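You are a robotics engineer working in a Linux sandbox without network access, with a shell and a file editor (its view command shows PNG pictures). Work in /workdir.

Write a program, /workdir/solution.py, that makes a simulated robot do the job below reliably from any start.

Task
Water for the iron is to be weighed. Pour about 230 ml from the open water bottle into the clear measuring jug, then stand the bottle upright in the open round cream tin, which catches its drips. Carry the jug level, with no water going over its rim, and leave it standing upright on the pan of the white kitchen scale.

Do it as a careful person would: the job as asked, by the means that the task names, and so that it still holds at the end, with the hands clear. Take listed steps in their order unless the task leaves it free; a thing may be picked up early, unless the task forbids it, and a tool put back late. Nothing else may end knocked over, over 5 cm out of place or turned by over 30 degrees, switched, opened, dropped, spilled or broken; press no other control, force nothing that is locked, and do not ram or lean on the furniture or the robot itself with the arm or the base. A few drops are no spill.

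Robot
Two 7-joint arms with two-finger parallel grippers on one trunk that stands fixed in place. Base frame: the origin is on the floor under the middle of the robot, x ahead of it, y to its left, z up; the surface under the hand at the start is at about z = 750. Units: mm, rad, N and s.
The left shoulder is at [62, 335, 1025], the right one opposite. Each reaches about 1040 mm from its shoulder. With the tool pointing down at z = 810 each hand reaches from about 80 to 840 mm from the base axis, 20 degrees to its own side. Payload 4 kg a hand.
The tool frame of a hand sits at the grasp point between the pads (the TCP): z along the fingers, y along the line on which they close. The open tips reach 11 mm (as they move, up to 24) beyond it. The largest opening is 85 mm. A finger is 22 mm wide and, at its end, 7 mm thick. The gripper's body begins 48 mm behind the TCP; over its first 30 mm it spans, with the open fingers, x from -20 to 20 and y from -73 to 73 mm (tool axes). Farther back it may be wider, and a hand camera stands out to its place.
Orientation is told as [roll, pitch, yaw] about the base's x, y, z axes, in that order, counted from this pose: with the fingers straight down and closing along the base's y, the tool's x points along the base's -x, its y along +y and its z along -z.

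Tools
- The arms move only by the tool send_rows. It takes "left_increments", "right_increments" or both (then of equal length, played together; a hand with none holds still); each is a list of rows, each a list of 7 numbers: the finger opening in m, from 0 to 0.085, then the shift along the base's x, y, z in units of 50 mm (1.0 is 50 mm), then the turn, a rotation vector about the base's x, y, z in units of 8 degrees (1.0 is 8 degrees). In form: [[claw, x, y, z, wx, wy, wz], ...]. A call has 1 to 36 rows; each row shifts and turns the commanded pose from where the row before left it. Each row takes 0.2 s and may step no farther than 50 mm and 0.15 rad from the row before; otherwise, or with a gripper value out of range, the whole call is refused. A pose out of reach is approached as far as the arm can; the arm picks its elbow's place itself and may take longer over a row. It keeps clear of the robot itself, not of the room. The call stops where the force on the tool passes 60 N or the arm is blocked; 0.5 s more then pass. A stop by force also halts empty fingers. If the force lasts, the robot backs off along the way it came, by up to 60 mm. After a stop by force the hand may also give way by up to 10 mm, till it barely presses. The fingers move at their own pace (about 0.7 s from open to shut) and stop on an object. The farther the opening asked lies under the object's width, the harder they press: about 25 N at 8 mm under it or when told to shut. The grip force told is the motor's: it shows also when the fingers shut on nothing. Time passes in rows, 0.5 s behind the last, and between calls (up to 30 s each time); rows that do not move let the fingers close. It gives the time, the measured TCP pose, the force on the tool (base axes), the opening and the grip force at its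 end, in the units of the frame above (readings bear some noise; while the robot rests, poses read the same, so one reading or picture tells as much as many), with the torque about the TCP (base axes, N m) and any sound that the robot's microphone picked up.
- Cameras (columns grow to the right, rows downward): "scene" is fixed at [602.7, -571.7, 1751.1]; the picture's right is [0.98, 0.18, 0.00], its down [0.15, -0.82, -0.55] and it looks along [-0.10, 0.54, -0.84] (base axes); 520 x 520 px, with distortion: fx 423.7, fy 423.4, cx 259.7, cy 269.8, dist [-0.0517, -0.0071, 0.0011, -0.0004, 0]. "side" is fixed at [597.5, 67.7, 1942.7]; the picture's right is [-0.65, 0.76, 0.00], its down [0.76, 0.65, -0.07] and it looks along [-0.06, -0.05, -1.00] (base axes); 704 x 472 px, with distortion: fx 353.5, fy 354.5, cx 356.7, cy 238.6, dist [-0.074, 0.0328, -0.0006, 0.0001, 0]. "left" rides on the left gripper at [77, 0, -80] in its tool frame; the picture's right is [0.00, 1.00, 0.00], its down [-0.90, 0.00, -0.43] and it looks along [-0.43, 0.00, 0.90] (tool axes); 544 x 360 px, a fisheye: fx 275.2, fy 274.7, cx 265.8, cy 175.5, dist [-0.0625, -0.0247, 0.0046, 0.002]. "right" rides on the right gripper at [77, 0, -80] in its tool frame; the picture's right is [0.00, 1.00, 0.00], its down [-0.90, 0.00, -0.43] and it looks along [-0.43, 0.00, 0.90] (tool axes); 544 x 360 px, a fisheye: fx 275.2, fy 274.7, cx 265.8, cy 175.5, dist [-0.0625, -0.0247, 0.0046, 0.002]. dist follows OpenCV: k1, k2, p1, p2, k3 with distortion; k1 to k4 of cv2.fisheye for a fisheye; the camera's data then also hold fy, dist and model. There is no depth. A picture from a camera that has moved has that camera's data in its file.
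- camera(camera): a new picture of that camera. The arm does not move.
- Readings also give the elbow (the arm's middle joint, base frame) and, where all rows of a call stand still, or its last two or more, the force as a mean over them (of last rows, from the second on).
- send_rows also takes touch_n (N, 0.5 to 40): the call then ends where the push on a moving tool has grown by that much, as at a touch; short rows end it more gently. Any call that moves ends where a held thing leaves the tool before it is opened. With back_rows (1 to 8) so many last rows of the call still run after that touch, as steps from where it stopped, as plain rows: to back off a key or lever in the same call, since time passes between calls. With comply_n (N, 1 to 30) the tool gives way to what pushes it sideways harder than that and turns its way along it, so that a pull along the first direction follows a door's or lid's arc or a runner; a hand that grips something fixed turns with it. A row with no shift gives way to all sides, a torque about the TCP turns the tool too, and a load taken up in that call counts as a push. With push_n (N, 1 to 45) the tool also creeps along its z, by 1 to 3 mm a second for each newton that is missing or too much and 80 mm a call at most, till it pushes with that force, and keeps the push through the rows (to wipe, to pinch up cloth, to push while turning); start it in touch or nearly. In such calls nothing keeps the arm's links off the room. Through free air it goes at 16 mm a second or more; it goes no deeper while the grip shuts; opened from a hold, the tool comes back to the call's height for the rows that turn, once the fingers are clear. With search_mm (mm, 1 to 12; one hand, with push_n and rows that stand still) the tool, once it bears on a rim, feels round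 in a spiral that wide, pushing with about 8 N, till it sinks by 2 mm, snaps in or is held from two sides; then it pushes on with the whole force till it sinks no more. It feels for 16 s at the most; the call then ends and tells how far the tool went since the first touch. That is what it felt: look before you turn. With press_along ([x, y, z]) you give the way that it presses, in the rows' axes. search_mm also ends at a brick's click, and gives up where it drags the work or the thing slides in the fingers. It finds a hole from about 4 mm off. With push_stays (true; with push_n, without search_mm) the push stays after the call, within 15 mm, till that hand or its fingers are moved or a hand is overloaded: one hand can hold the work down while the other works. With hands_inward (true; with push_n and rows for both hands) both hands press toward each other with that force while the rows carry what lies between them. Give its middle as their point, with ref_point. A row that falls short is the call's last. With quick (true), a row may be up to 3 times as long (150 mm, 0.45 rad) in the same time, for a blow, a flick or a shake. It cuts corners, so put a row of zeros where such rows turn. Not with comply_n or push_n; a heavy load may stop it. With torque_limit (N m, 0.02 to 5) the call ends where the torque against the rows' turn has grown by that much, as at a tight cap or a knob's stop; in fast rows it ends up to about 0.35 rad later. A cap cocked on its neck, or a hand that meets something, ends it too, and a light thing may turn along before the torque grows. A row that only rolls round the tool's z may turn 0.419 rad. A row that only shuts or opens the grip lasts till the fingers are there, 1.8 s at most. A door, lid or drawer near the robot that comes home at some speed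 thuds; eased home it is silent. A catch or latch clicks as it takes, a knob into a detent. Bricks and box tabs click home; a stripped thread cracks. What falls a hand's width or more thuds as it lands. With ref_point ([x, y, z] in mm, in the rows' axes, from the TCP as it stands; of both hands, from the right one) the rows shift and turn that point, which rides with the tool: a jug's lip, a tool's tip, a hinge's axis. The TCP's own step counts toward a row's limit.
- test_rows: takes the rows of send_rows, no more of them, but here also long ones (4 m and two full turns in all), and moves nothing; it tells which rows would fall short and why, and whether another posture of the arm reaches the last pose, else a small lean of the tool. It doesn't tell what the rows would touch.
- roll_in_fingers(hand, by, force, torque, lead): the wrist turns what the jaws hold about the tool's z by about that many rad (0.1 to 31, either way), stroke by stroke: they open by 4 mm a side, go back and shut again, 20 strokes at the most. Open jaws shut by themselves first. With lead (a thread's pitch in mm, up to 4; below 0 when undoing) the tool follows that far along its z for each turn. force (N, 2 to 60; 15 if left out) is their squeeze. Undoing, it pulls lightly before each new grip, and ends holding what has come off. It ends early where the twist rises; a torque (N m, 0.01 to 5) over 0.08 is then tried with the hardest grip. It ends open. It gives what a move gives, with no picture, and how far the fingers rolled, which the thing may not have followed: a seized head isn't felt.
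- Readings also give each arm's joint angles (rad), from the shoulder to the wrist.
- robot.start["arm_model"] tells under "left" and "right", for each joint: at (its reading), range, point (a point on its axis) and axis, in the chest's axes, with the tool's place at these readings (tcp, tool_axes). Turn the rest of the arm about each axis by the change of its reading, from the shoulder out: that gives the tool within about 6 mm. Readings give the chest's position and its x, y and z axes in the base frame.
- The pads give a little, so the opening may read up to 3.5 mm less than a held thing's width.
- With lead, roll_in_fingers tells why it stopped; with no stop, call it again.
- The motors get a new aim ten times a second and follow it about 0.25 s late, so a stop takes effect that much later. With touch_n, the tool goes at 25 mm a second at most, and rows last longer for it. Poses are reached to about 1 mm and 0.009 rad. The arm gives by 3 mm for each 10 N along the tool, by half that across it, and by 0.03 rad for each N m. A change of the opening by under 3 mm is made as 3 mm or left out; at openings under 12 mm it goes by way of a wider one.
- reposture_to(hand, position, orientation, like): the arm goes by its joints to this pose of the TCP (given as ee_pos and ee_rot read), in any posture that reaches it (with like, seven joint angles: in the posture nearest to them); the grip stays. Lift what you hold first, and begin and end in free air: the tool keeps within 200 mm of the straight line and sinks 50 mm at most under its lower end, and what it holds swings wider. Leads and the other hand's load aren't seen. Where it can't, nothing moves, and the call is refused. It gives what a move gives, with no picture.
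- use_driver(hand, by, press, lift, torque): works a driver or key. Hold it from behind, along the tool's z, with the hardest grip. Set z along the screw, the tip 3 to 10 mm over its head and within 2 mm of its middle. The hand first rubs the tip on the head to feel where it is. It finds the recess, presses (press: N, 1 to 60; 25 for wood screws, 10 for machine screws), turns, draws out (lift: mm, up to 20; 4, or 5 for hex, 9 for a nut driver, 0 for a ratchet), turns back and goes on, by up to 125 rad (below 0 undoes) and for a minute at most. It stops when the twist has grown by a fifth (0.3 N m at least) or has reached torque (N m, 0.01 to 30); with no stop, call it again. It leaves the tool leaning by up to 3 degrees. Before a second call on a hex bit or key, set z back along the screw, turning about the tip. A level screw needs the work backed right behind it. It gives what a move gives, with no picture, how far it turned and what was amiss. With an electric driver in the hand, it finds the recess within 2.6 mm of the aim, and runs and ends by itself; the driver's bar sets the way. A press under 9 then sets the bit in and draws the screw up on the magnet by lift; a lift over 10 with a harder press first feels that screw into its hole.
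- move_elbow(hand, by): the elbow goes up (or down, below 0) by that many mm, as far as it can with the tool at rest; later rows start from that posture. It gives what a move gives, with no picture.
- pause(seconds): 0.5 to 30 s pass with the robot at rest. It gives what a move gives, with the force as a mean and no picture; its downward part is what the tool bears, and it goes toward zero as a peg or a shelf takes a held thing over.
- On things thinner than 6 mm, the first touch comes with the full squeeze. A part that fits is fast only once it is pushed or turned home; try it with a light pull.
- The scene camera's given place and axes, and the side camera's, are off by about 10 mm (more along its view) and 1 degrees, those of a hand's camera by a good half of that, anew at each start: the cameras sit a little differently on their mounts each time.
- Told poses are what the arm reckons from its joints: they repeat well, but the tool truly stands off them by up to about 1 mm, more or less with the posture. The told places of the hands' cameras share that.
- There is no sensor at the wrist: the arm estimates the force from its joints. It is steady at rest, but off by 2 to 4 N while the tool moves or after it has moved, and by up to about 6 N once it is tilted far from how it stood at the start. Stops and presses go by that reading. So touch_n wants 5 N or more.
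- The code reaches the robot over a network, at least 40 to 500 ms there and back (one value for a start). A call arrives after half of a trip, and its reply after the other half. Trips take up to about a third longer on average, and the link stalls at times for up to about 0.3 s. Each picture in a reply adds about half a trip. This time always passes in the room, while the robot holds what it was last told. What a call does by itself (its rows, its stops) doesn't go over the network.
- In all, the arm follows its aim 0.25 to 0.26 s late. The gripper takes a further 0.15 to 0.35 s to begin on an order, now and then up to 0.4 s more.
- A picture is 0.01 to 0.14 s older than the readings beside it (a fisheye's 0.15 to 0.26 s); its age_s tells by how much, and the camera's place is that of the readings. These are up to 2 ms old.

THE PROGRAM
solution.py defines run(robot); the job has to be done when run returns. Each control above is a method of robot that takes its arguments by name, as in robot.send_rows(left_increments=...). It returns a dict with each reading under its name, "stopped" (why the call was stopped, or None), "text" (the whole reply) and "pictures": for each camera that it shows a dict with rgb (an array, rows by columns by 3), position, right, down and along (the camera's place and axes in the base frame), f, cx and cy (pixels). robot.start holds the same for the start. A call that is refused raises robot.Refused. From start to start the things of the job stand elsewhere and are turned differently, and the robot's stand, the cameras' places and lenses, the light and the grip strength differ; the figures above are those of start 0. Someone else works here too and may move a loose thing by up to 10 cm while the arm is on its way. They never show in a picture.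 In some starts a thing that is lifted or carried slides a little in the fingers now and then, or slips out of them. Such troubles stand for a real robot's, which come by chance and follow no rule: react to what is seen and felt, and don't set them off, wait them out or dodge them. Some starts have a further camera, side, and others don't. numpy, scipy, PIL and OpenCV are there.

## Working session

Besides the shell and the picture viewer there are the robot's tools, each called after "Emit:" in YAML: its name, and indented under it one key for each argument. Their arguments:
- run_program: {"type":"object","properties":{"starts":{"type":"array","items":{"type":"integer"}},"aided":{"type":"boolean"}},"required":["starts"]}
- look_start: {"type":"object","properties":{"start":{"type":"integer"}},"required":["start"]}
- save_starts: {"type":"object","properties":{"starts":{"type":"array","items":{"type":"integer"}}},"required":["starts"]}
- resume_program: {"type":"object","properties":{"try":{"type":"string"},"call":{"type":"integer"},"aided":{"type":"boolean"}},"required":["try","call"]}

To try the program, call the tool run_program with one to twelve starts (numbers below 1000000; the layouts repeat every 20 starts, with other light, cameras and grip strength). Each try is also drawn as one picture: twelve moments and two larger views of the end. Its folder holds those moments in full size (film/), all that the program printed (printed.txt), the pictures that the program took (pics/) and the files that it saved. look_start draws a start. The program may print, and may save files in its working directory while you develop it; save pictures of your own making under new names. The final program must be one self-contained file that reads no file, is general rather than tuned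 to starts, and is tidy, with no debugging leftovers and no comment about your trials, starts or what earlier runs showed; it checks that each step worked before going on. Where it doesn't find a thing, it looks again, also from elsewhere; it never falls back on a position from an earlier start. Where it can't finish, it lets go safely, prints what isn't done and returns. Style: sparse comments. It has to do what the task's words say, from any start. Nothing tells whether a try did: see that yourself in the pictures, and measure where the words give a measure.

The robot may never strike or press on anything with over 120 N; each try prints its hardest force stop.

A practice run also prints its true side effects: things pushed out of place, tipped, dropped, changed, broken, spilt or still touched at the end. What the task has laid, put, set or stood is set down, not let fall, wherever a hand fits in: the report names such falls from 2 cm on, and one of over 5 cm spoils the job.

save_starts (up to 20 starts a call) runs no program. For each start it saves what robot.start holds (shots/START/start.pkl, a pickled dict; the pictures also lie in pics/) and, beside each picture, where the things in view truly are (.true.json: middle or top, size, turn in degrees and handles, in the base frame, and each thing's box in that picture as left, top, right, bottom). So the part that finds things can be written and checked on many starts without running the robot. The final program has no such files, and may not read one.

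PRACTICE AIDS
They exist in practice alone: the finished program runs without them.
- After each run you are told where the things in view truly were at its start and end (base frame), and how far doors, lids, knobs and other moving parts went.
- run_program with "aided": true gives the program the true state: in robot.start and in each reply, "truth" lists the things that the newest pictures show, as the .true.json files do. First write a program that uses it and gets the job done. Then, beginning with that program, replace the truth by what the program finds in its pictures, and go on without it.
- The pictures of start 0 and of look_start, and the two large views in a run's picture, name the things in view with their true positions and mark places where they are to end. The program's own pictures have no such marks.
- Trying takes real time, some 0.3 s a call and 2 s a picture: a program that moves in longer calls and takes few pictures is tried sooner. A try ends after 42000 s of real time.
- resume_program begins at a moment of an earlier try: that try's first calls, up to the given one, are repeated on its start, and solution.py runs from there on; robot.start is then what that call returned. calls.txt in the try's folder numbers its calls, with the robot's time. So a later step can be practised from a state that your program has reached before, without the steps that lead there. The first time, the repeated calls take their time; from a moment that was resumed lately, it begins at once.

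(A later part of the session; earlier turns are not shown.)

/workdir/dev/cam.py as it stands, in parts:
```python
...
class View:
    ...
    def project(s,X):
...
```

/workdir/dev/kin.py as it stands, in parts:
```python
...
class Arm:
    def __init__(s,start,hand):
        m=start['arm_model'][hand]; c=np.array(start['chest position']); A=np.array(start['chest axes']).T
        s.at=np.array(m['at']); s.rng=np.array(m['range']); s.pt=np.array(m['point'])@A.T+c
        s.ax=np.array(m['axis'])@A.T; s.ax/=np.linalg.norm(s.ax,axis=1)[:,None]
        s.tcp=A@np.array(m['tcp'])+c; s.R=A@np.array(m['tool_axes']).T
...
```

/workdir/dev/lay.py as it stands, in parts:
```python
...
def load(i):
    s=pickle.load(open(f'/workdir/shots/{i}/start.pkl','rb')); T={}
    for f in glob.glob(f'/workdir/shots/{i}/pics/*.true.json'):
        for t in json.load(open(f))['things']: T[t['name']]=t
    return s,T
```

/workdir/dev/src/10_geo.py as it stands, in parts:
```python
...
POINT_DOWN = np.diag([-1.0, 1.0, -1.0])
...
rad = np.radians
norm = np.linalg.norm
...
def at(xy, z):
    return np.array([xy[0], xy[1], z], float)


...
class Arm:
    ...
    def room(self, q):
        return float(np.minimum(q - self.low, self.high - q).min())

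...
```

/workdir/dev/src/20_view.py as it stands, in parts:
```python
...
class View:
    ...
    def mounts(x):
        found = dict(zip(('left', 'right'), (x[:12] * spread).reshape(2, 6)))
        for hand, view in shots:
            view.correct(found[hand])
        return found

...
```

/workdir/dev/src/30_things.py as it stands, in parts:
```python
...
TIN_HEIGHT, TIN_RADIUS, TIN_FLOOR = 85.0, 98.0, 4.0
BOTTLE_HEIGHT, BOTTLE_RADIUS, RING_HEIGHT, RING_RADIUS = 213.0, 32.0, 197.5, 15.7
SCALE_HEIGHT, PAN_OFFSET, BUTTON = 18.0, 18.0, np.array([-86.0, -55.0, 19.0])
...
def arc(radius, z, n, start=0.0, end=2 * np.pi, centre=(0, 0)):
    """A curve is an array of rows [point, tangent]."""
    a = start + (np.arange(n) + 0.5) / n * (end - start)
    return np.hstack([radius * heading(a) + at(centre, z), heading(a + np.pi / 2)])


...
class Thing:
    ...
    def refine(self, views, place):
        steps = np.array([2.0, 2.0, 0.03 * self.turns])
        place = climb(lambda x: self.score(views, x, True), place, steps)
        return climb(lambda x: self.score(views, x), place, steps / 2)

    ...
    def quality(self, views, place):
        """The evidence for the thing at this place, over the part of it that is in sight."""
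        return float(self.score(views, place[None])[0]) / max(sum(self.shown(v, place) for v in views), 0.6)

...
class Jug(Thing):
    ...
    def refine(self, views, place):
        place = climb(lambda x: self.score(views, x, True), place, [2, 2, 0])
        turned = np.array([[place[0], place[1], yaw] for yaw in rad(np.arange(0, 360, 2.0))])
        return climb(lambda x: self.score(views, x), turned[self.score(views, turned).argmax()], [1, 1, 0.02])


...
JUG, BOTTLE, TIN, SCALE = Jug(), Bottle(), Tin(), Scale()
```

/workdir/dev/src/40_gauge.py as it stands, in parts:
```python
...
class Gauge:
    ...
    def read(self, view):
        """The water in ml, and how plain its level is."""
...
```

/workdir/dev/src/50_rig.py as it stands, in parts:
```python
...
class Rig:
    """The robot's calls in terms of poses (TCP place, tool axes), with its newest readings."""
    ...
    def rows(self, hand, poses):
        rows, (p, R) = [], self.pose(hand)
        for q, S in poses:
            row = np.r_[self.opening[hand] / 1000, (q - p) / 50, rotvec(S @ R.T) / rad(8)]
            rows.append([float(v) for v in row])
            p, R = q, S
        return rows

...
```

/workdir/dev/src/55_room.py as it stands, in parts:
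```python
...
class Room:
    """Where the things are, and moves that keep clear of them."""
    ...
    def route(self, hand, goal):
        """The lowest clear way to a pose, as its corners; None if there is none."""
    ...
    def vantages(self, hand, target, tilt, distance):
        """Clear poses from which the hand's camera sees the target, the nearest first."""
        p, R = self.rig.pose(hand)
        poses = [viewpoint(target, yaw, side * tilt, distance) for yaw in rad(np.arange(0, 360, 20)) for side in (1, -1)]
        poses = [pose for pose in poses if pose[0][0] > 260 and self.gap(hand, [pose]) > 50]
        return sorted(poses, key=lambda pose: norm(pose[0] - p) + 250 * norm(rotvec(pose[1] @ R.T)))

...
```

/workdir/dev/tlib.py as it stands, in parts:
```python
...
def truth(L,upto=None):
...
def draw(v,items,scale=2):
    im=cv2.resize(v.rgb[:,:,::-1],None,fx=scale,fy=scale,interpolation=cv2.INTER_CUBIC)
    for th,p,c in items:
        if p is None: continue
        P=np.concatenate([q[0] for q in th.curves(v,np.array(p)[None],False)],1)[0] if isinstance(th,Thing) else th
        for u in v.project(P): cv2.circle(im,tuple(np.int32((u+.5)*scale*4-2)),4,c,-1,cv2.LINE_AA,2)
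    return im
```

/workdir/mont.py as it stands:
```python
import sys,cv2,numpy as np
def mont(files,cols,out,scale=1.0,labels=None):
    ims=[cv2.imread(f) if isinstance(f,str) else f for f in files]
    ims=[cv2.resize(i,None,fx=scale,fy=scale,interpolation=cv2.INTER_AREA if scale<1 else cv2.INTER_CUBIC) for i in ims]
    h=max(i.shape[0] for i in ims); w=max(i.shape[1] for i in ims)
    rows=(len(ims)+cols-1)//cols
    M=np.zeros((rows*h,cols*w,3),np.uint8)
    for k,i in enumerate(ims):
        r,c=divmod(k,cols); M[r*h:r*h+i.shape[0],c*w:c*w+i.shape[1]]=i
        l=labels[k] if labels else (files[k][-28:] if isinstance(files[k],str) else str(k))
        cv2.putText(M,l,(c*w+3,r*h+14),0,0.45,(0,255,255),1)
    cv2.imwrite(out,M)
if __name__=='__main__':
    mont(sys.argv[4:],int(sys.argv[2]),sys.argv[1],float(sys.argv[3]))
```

View /workdir/v/a.png

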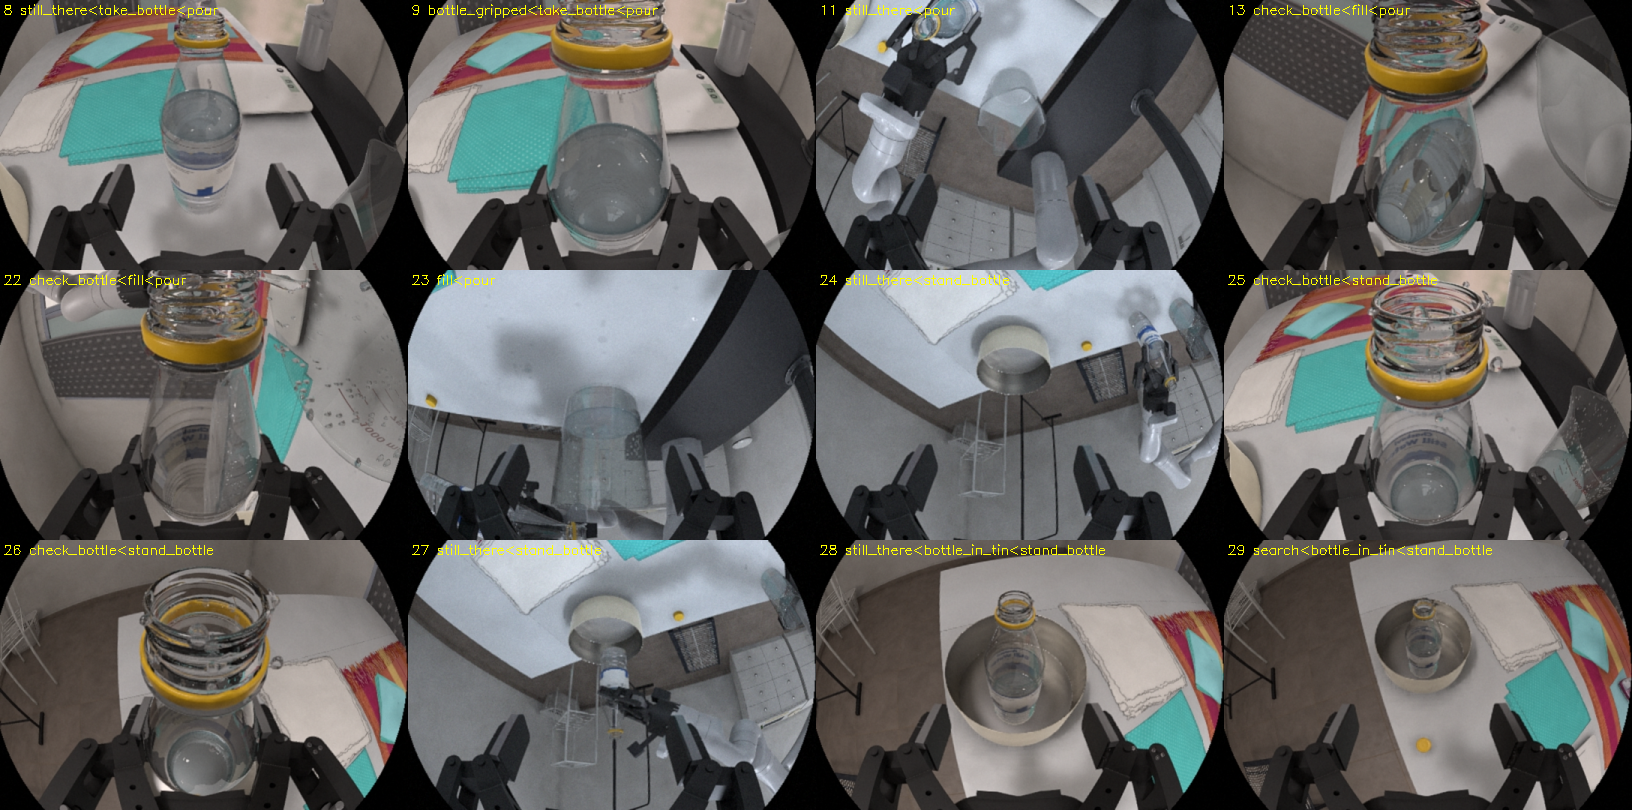

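```bash
cd /workdir/dev; cat > t6.py <<'E'
exec(open('tlib.py').read())
L=pickle.load(open('../runs/008_start1/log.pkl','rb')); print(L[7]['mount']*[1,1,1,1000,1000,1000])
L0=pickle.load(open('../runs/004_start0/log.pkl','rb')); M=pickle.load(open('fix0.pkl','rb'))
ims=[]
for l,m in [(L[i],L[i]['mount']) for i in (7,8,9,28)]+[(L0[i],M['left']) for i in (4,5)]:
    v=View(l['pic'],m); t=[t for t in l['r']['truth'] if t['name']=='water bottle'][0]; c=t['centre']; z0=t['foot_top_z'][0]
    S=2 if norm(v.place-at(c,947))<80 else 4 if norm(v.place-at(c,947))<130 else 6
    im=draw(v,[(arc(r,z0+z,90,centre=c)[:,:3],0,col) for r,z,col in ((15.7,195,(0,0,255)),(15.7,200,(255,0,0)),(13,213,(0,255,0)))],S)
    x,y=np.int32(v.project(at(c,z0+197))*S); im=cv2.copyMakeBorder(im,300,300,300,300,0)
    ims.append(im[y+100:y+540,x+40:x+560])
mont(ims,3,'/workdir/v/a.png',1.0,list('abcdef'))
E
python3 t6.py
```

```text
[-2.7  2.4 -5.8  2.2  9.   2.1]
```

View /workdir/v/a.png

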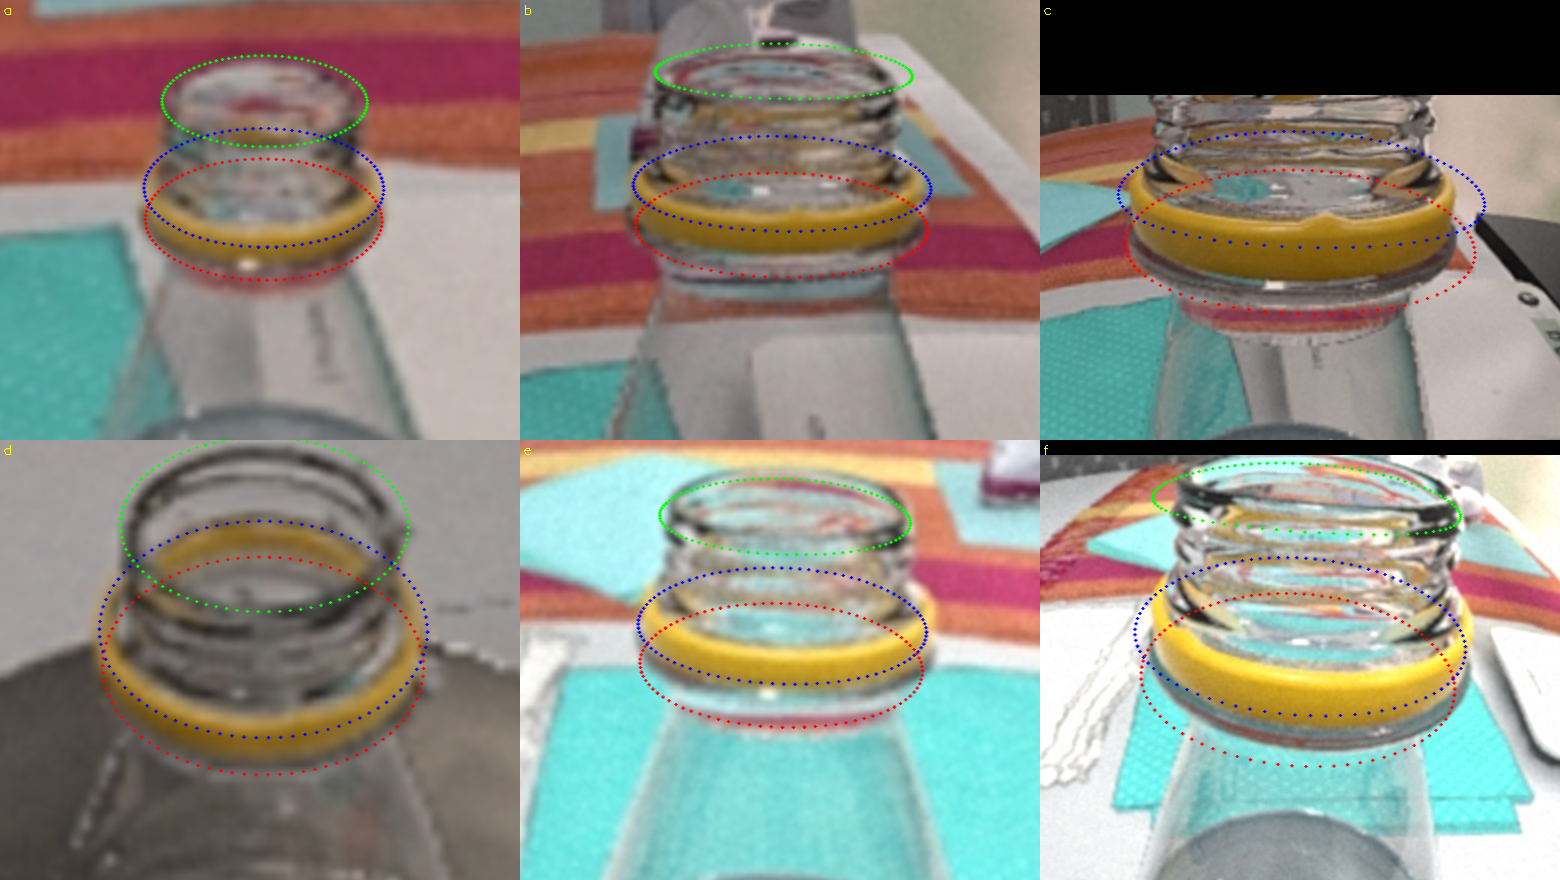

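```bash
cd /workdir/dev; cat > t7.py <<'E'
exec(open('tlib.py').read())
S=[]
for d in sorted(glob.glob('../runs/007_*')):
    L=pickle.load(open(d+'/log.pkl','rb')); M=pickle.load(open(d+'/mounts.pkl','rb'))
    S.append(([View(l['pic'],M[l['cam']]) for l in L[:7]],truth(L)['bottle']))
L=pickle.load(open('../runs/008_start1/log.pkl','rb')); L0=pickle.load(open('../runs/004_start0/log.pkl','rb')); M=pickle.load(open('fix0.pkl','rb'))
C=[]
for l,m in [(L[i],L[i]['mount']) for i in (7,8,9)]+[(L0[i],M['left']) for i in (3,4,5)]:
    t=[t for t in l['r']['truth'] if t['name']=='water bottle'][0]; C.append(([View(l['pic'],m)],at(t['centre'],0)))
for RING_HEIGHT in (197.5,199,200,201):
  for RING_RADIUS in (14.8,15.3,15.8):
    P=[(BOTTLE.refine(V,t),V,t) for V,t in S]
    Q=[(BOTTLE.refine(V,t),V,t) for V,t in C]
    print(RING_HEIGHT,RING_RADIUS,'q%.3f'%np.mean([BOTTLE.quality(V,p) for p,V,t in P]),'e%.2f'%np.mean([norm((p-t)[:2]) for p,V,t in P]),'| q%.3f'%np.mean([BOTTLE.quality(V,p) for p,V,t in Q]),np.array([(p-t)[1] for p,V,t in Q]))
E
python3 t7.py
```

```text
197.5 14.8 q0.478 e1.17 | q0.888 [-3.4 -4.7 -4.  -5.5 -7.8 -4.1]
197.5 15.3 q0.483 e1.44 | q0.907 [-3.8 -5.1 -5.  -6.3 -8.1 -4.7]
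197.5 15.8 q0.480 e1.45 | q0.914 [-4.8 -5.9 -5.8 -6.8 -8.5 -5. ]
199 14.8 q0.471 e1.17 | q0.939 [-1.5 -1.6 -2.2 -2.8 -4.9 -2.1]
199 15.3 q0.490 e1.11 | q0.922 [-2.  -2.6 -2.4 -3.2 -5.1 -2.7]
199 15.8 q0.495 e1.03 | q0.909 [-2.8 -3.2 -2.9 -4.  -6.  -3.8]
200 14.8 q0.455 e1.50 | q0.929 [ 0.   0.7 -0.2 -1.  -2.9 -1. ]
200 15.3 q0.479 e1.41 | q0.939 [-0.6 -0.6 -0.6 -1.6 -3.6 -2. ]
200 15.8 q0.490 e1.03 | q0.915 [-1.2 -1.4 -0.7 -2.2 -4.1 -2.7]
201 14.8 q0.428 e1.71 | q0.960 [ 1.5  2.4  2.1  1.4 -1.2 -0.3]
201 15.3 q0.454 e1.49 | q0.928 [ 0.8  1.6  1.3  0.5 -1.8 -1. ]
201 15.8 q0.473 e1.44 | q0.868 [ 0.2  1.1  0.9 -0.1 -2.4 -1.8]
```

```bash
cd /workdir/dev; sed -i 's/213.0, 32.0, 197.5, 15.7/213.0, 32.0, 200.0, 15.4/' src/30_things.py; sed -n 68,104p ../runs/008_start1/calls.txt | cut -c1-100 | tr '\n' ';'
cat > ../solution.py <<'E'
E
cat src/*.py > ../solution.py; cat >> ../solution.py <<'E'

def run(robot):
    import pickle
    robot.start['arm_model']=pickle.load(open('/workdir/runs/008_start1/start.pkl','rb'))['arm_model'] if 'arm_model' not in robot.start else robot.start['arm_model']
    rig=Rig(robot); room=Room(rig); np.set_printoptions(precision=0,suppress=True)
    room.places.update({JUG:np.array([276,159,1.78]),BOTTLE:np.array([786.,140,0]),TIN:np.array([818.,129,0]),SCALE:np.array([310.,-170,0])})
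    for pose in room.vantages('left',at((786,140),830),rad(30),430)[:14]:
        c=room.route('left',pose)
        t=robot.test_rows(left_increments=rig.rows('left',c))['text'] if c else 'noroute'
        print(pose[0],np.degrees(Rotation.from_matrix(pose[1]@POINT_DOWN).as_euler('xyz')),t[:260].replace('\n',' '))
E
```

```text
68 141.4 s test_rows;69 149.4 s send_rows;70 149.8 s camera;71 150.4 s camera;72 152.1 s send_rows;73 158.1 s send_rows;74 160.6 s send_rows;75 163.4 s send_rows;76 163.9 s camera;77 164.6 s test_rows;78 167.5 s send_rows;79 168.0 s camera;80 168.6 s test_rows;81 169.1 s test_rows;82 169.5 s test_rows;83 170.0 s test_rows;84 170.4 s test_rows;85 170.8 s test_rows;86 171.3 s test_rows;87 171.7 s test_rows;88 172.1 s test_rows;89 172.5 s test_rows;90 172.9 s test_rows;91 173.4 s test_rows;92 173.8 s test_rows;93 174.2 s test_rows;94 174.7 s test_rows;95 175.2 s test_rows;96 175.6 s test_rows;97 176.1 s test_rows;98 176.5 s test_rows;99 176.9 s test_rows;100 177.4 s test_rows;101 177.8 s test_rows;102 178.2 s test_rows;
```

Emit:
resume_program:
  try: "008_start1"
  call: 79

```text
start 1: the program ran to its end; ended at 175 s after 14 calls; force stops 0; side effects: none; picture: runs/009_start1/film.png
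truly, at the start (base frame, mm): water bottle middle [439.0, 43.0, 856.0], turned 2.0 degrees; measuring jug middle [273.0, 175.0, 822.0], turned 102.0 degrees; button tin top [818.0, 129.0, 754.0], turned 180.0 degrees; kitchen scale pan top [328.0, -170.0, 768.0], turned -90.0 degrees; kitchen scale middle [310.0, -170.0, 759.0], turned -90.0 degrees; top dotted square middle [566.0, -142.0, 755.0], its own corners [[428.0, -56.0, 754.0], [460.0, -257.0, 755.0], [700.0, -232.0, 755.0], [679.0, -25.0, 753.0]], 100% lying open; dotted square middle [565.0, -137.0, 753.0], its own corners [[444.0, -35.0, 752.0], [463.0, -263.0, 754.0], [700.0, -238.0, 753.0], [653.0, -14.0, 752.0]], 100% lying open; dotted square middle [567.0, -145.0, 754.0], its own corners [[430.0, -57.0, 753.0], [460.0, -261.0, 754.0], [701.0, -237.0, 754.0], [678.0, -26.0, 752.0]], 100% lying open; dotted square middle [565.0, -138.0, 752.0], its own corners [[444.0, -34.0, 751.0], [467.0, -268.0, 752.0], [703.0, -238.0, 752.0], [648.0, -11.0, 751.0]], 100% lying open; dotted square middle [567.0, -147.0, 753.0], its own corners [[429.0, -55.0, 751.0], [460.0, -267.0, 753.0], [702.0, -240.0, 753.0], [678.0, -25.0, 751.0]], 100% lying open; dotted square middle [566.0, -148.0, 752.0], its own corners [[429.0, -57.0, 751.0], [458.0, -271.0, 752.0], [698.0, -240.0, 751.0], [677.0, -26.0, 751.0]], 100% lying open; dotted square middle [565.0, -134.0, 751.0], its own corners [[443.0, -30.0, 750.0], [466.0, -265.0, 751.0], [702.0, -233.0, 751.0], [651.0, -8.0, 750.0]], 100% lying open; kitchen scale tare button middle [224.0, -225.0, 769.0], slid to -0.0 (shut 0.0, open 2.0)
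truly, at the end (base frame, mm): water bottle middle [786.0, 140.0, 860.0], turned 90.0 degrees; measuring jug middle [273.0, 175.0, 822.0], turned 102.0 degrees; button tin top [818.0, 129.0, 754.0], turned 180.0 degrees; kitchen scale pan top [328.0, -170.0, 768.0], turned -90.0 degrees; lid middle [620.0, 200.0, 756.0], turned -90.0 degrees; button tin middle [818.0, 129.0, 792.0], turned 180.0 degrees; top dotted square middle [566.0, -142.0, 755.0], its own corners [[428.0, -56.0, 754.0], [460.0, -257.0, 755.0], [700.0, -232.0, 755.0], [679.0, -25.0, 753.0]], 100% lying open; dotted square middle [567.0, -145.0, 754.0], its own corners [[430.0, -57.0, 753.0], [460.0, -261.0, 754.0], [701.0, -237.0, 754.0], [678.0, -26.0, 752.0]], 100% lying open; dotted square middle [565.0, -137.0, 753.0], its own corners [[444.0, -35.0, 752.0], [463.0, -263.0, 754.0], [700.0, -238.0, 753.0], [653.0, -14.0, 752.0]], 100% lying open; dotted square middle [567.0, -147.0, 753.0], its own corners [[429.0, -55.0, 751.0], [460.0, -267.0, 753.0], [702.0, -240.0, 753.0], [678.0, -25.0, 751.0]], 100% lying open; dotted square middle [565.0, -138.0, 752.0], its own corners [[444.0, -34.0, 751.0], [467.0, -268.0, 752.0], [703.0, -238.0, 752.0], [648.0, -11.0, 751.0]], 100% lying open; dotted square middle [566.0, -148.0, 752.0], its own corners [[429.0, -57.0, 751.0], [458.0, -271.0, 752.0], [698.0, -240.0, 751.0], [677.0, -26.0, 751.0]], 100% lying open; dotted square middle [565.0, -134.0, 751.0], its own corners [[443.0, -30.0, 750.0], [466.0, -265.0, 751.0], [702.0, -233.0, 751.0], [651.0, -8.0, 750.0]], 100% lying open; dotted square middle [566.0, -147.0, 750.0], its own corners [[431.0, -54.0, 750.0], [457.0, -269.0, 750.0], [701.0, -241.0, 750.0], [676.0, -24.0, 750.0]], 100% lying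 open; muslin square middle [838.0, -157.0, 752.0], its own corners [[708.0, -37.0, 752.0], [698.0, -282.0, 750.0], [957.0, -286.0, 752.0], [994.0, -20.0, 751.0]], 100% lying open; muslin square middle [840.0, -165.0, 753.0], its own corners [[707.0, -50.0, 753.0], [701.0, -279.0, 751.0], [951.0, -290.0, 753.0], [1009.0, -38.0, 751.0]], 100% lying open
truly, parts that move: kitchen scale tare button slides from 0 (shut) to 2 (open) mm: -0 at the start, -0 to -0 on the way, -0 at the end
[ 590.  211. 1092.] [  0.  47. 160.] every row is in reach
[ 577.  140. 1092.] [  0.  47. 180.] every row is in reach
[ 626.  274. 1092.] [  0.  47. 140.] every row is in reach
[ 590.   69. 1092.] [   0.   47. -160.] every row is in reach
[ 681.  321. 1092.] [  0.  47. 120.] left hand would fall short: row 1 (row 1: joint 7 at its end (1 is at the shoulder); short by 50.0 mm and 0.262 rad; another posture of the arm reaches the last pose)
[ 750.  346. 1092.] [ -0.  47. 100.] left hand would fall short: row 1 (row 1: joint 7 at its end (1 is at the shoulder); short by 114.0 mm and 0.611 rad; no clear posture reaches the last pose from here; it does with the tool turned by [0.035, -0.175, 0.192] rad about the base axes)
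[ 901.   98. 1142.] [  0. -13. 160.] left hand would fall short: row 1 (row 1: joint 7 at its end (1 is at the shoulder); short by 161.0 mm and 0.559 rad; no clear posture reaches the last pose from here)
[ 908.  140. 1142.] [  0. -13. 180.] left hand would fall short: row 1 (row 1: joint 4, 7 at its end (1 is at the shoulder); short by 151.0 mm and 0.559 rad; no clear posture reaches the last pose from here)
[ 879.   62. 1142.] [  0. -13. 140.] left hand would fall short: row 1 (row 1: joint 7 at its end (1 is at the shoulder); short by 165.0 mm and 0.611 rad; no clear posture reaches the last pose from here)
[ 822.  346. 1092.] [ 0. 47. 80.] left hand would fall short: row 1 (row 1: joint 7 at its end (1 is at the shoulder); short by 169.0 mm and 0.96 rad; no clear posture reaches the last pose from here)
[ 901.  182. 1142.] [   0.  -13. -160.] left hand would fall short: row 1 (row 1: joint 4 at its end (1 is at the shoulder); short by 140.0 mm and 0.611 rad; no clear posture reaches the last pose from here)
[ 847.   34. 1142.] [  0. -13. 120.] left hand would fall short: row 1 (row 1: joint 7 at its end (1 is at the shoulder); short by 166.0 mm and 0.716 rad; no clear posture reaches the last pose from here)
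[ 879.  218. 1142.] [   0.  -13. -140.] left hand would fall short: row 1 (row 1: joint 4 at its end (1 is at the shoulder); short by 121.0 mm and 0.646 rad; no clear posture reaches the last pose from here)
[ 807.   20. 1142.] [  0. -13. 100.] left hand would fall short: row 1 (row 1: joint 7 at its end (1 is at the shoulder); short by 159.0 mm and 0.873 rad; no clear posture reaches the last pose from here)
```

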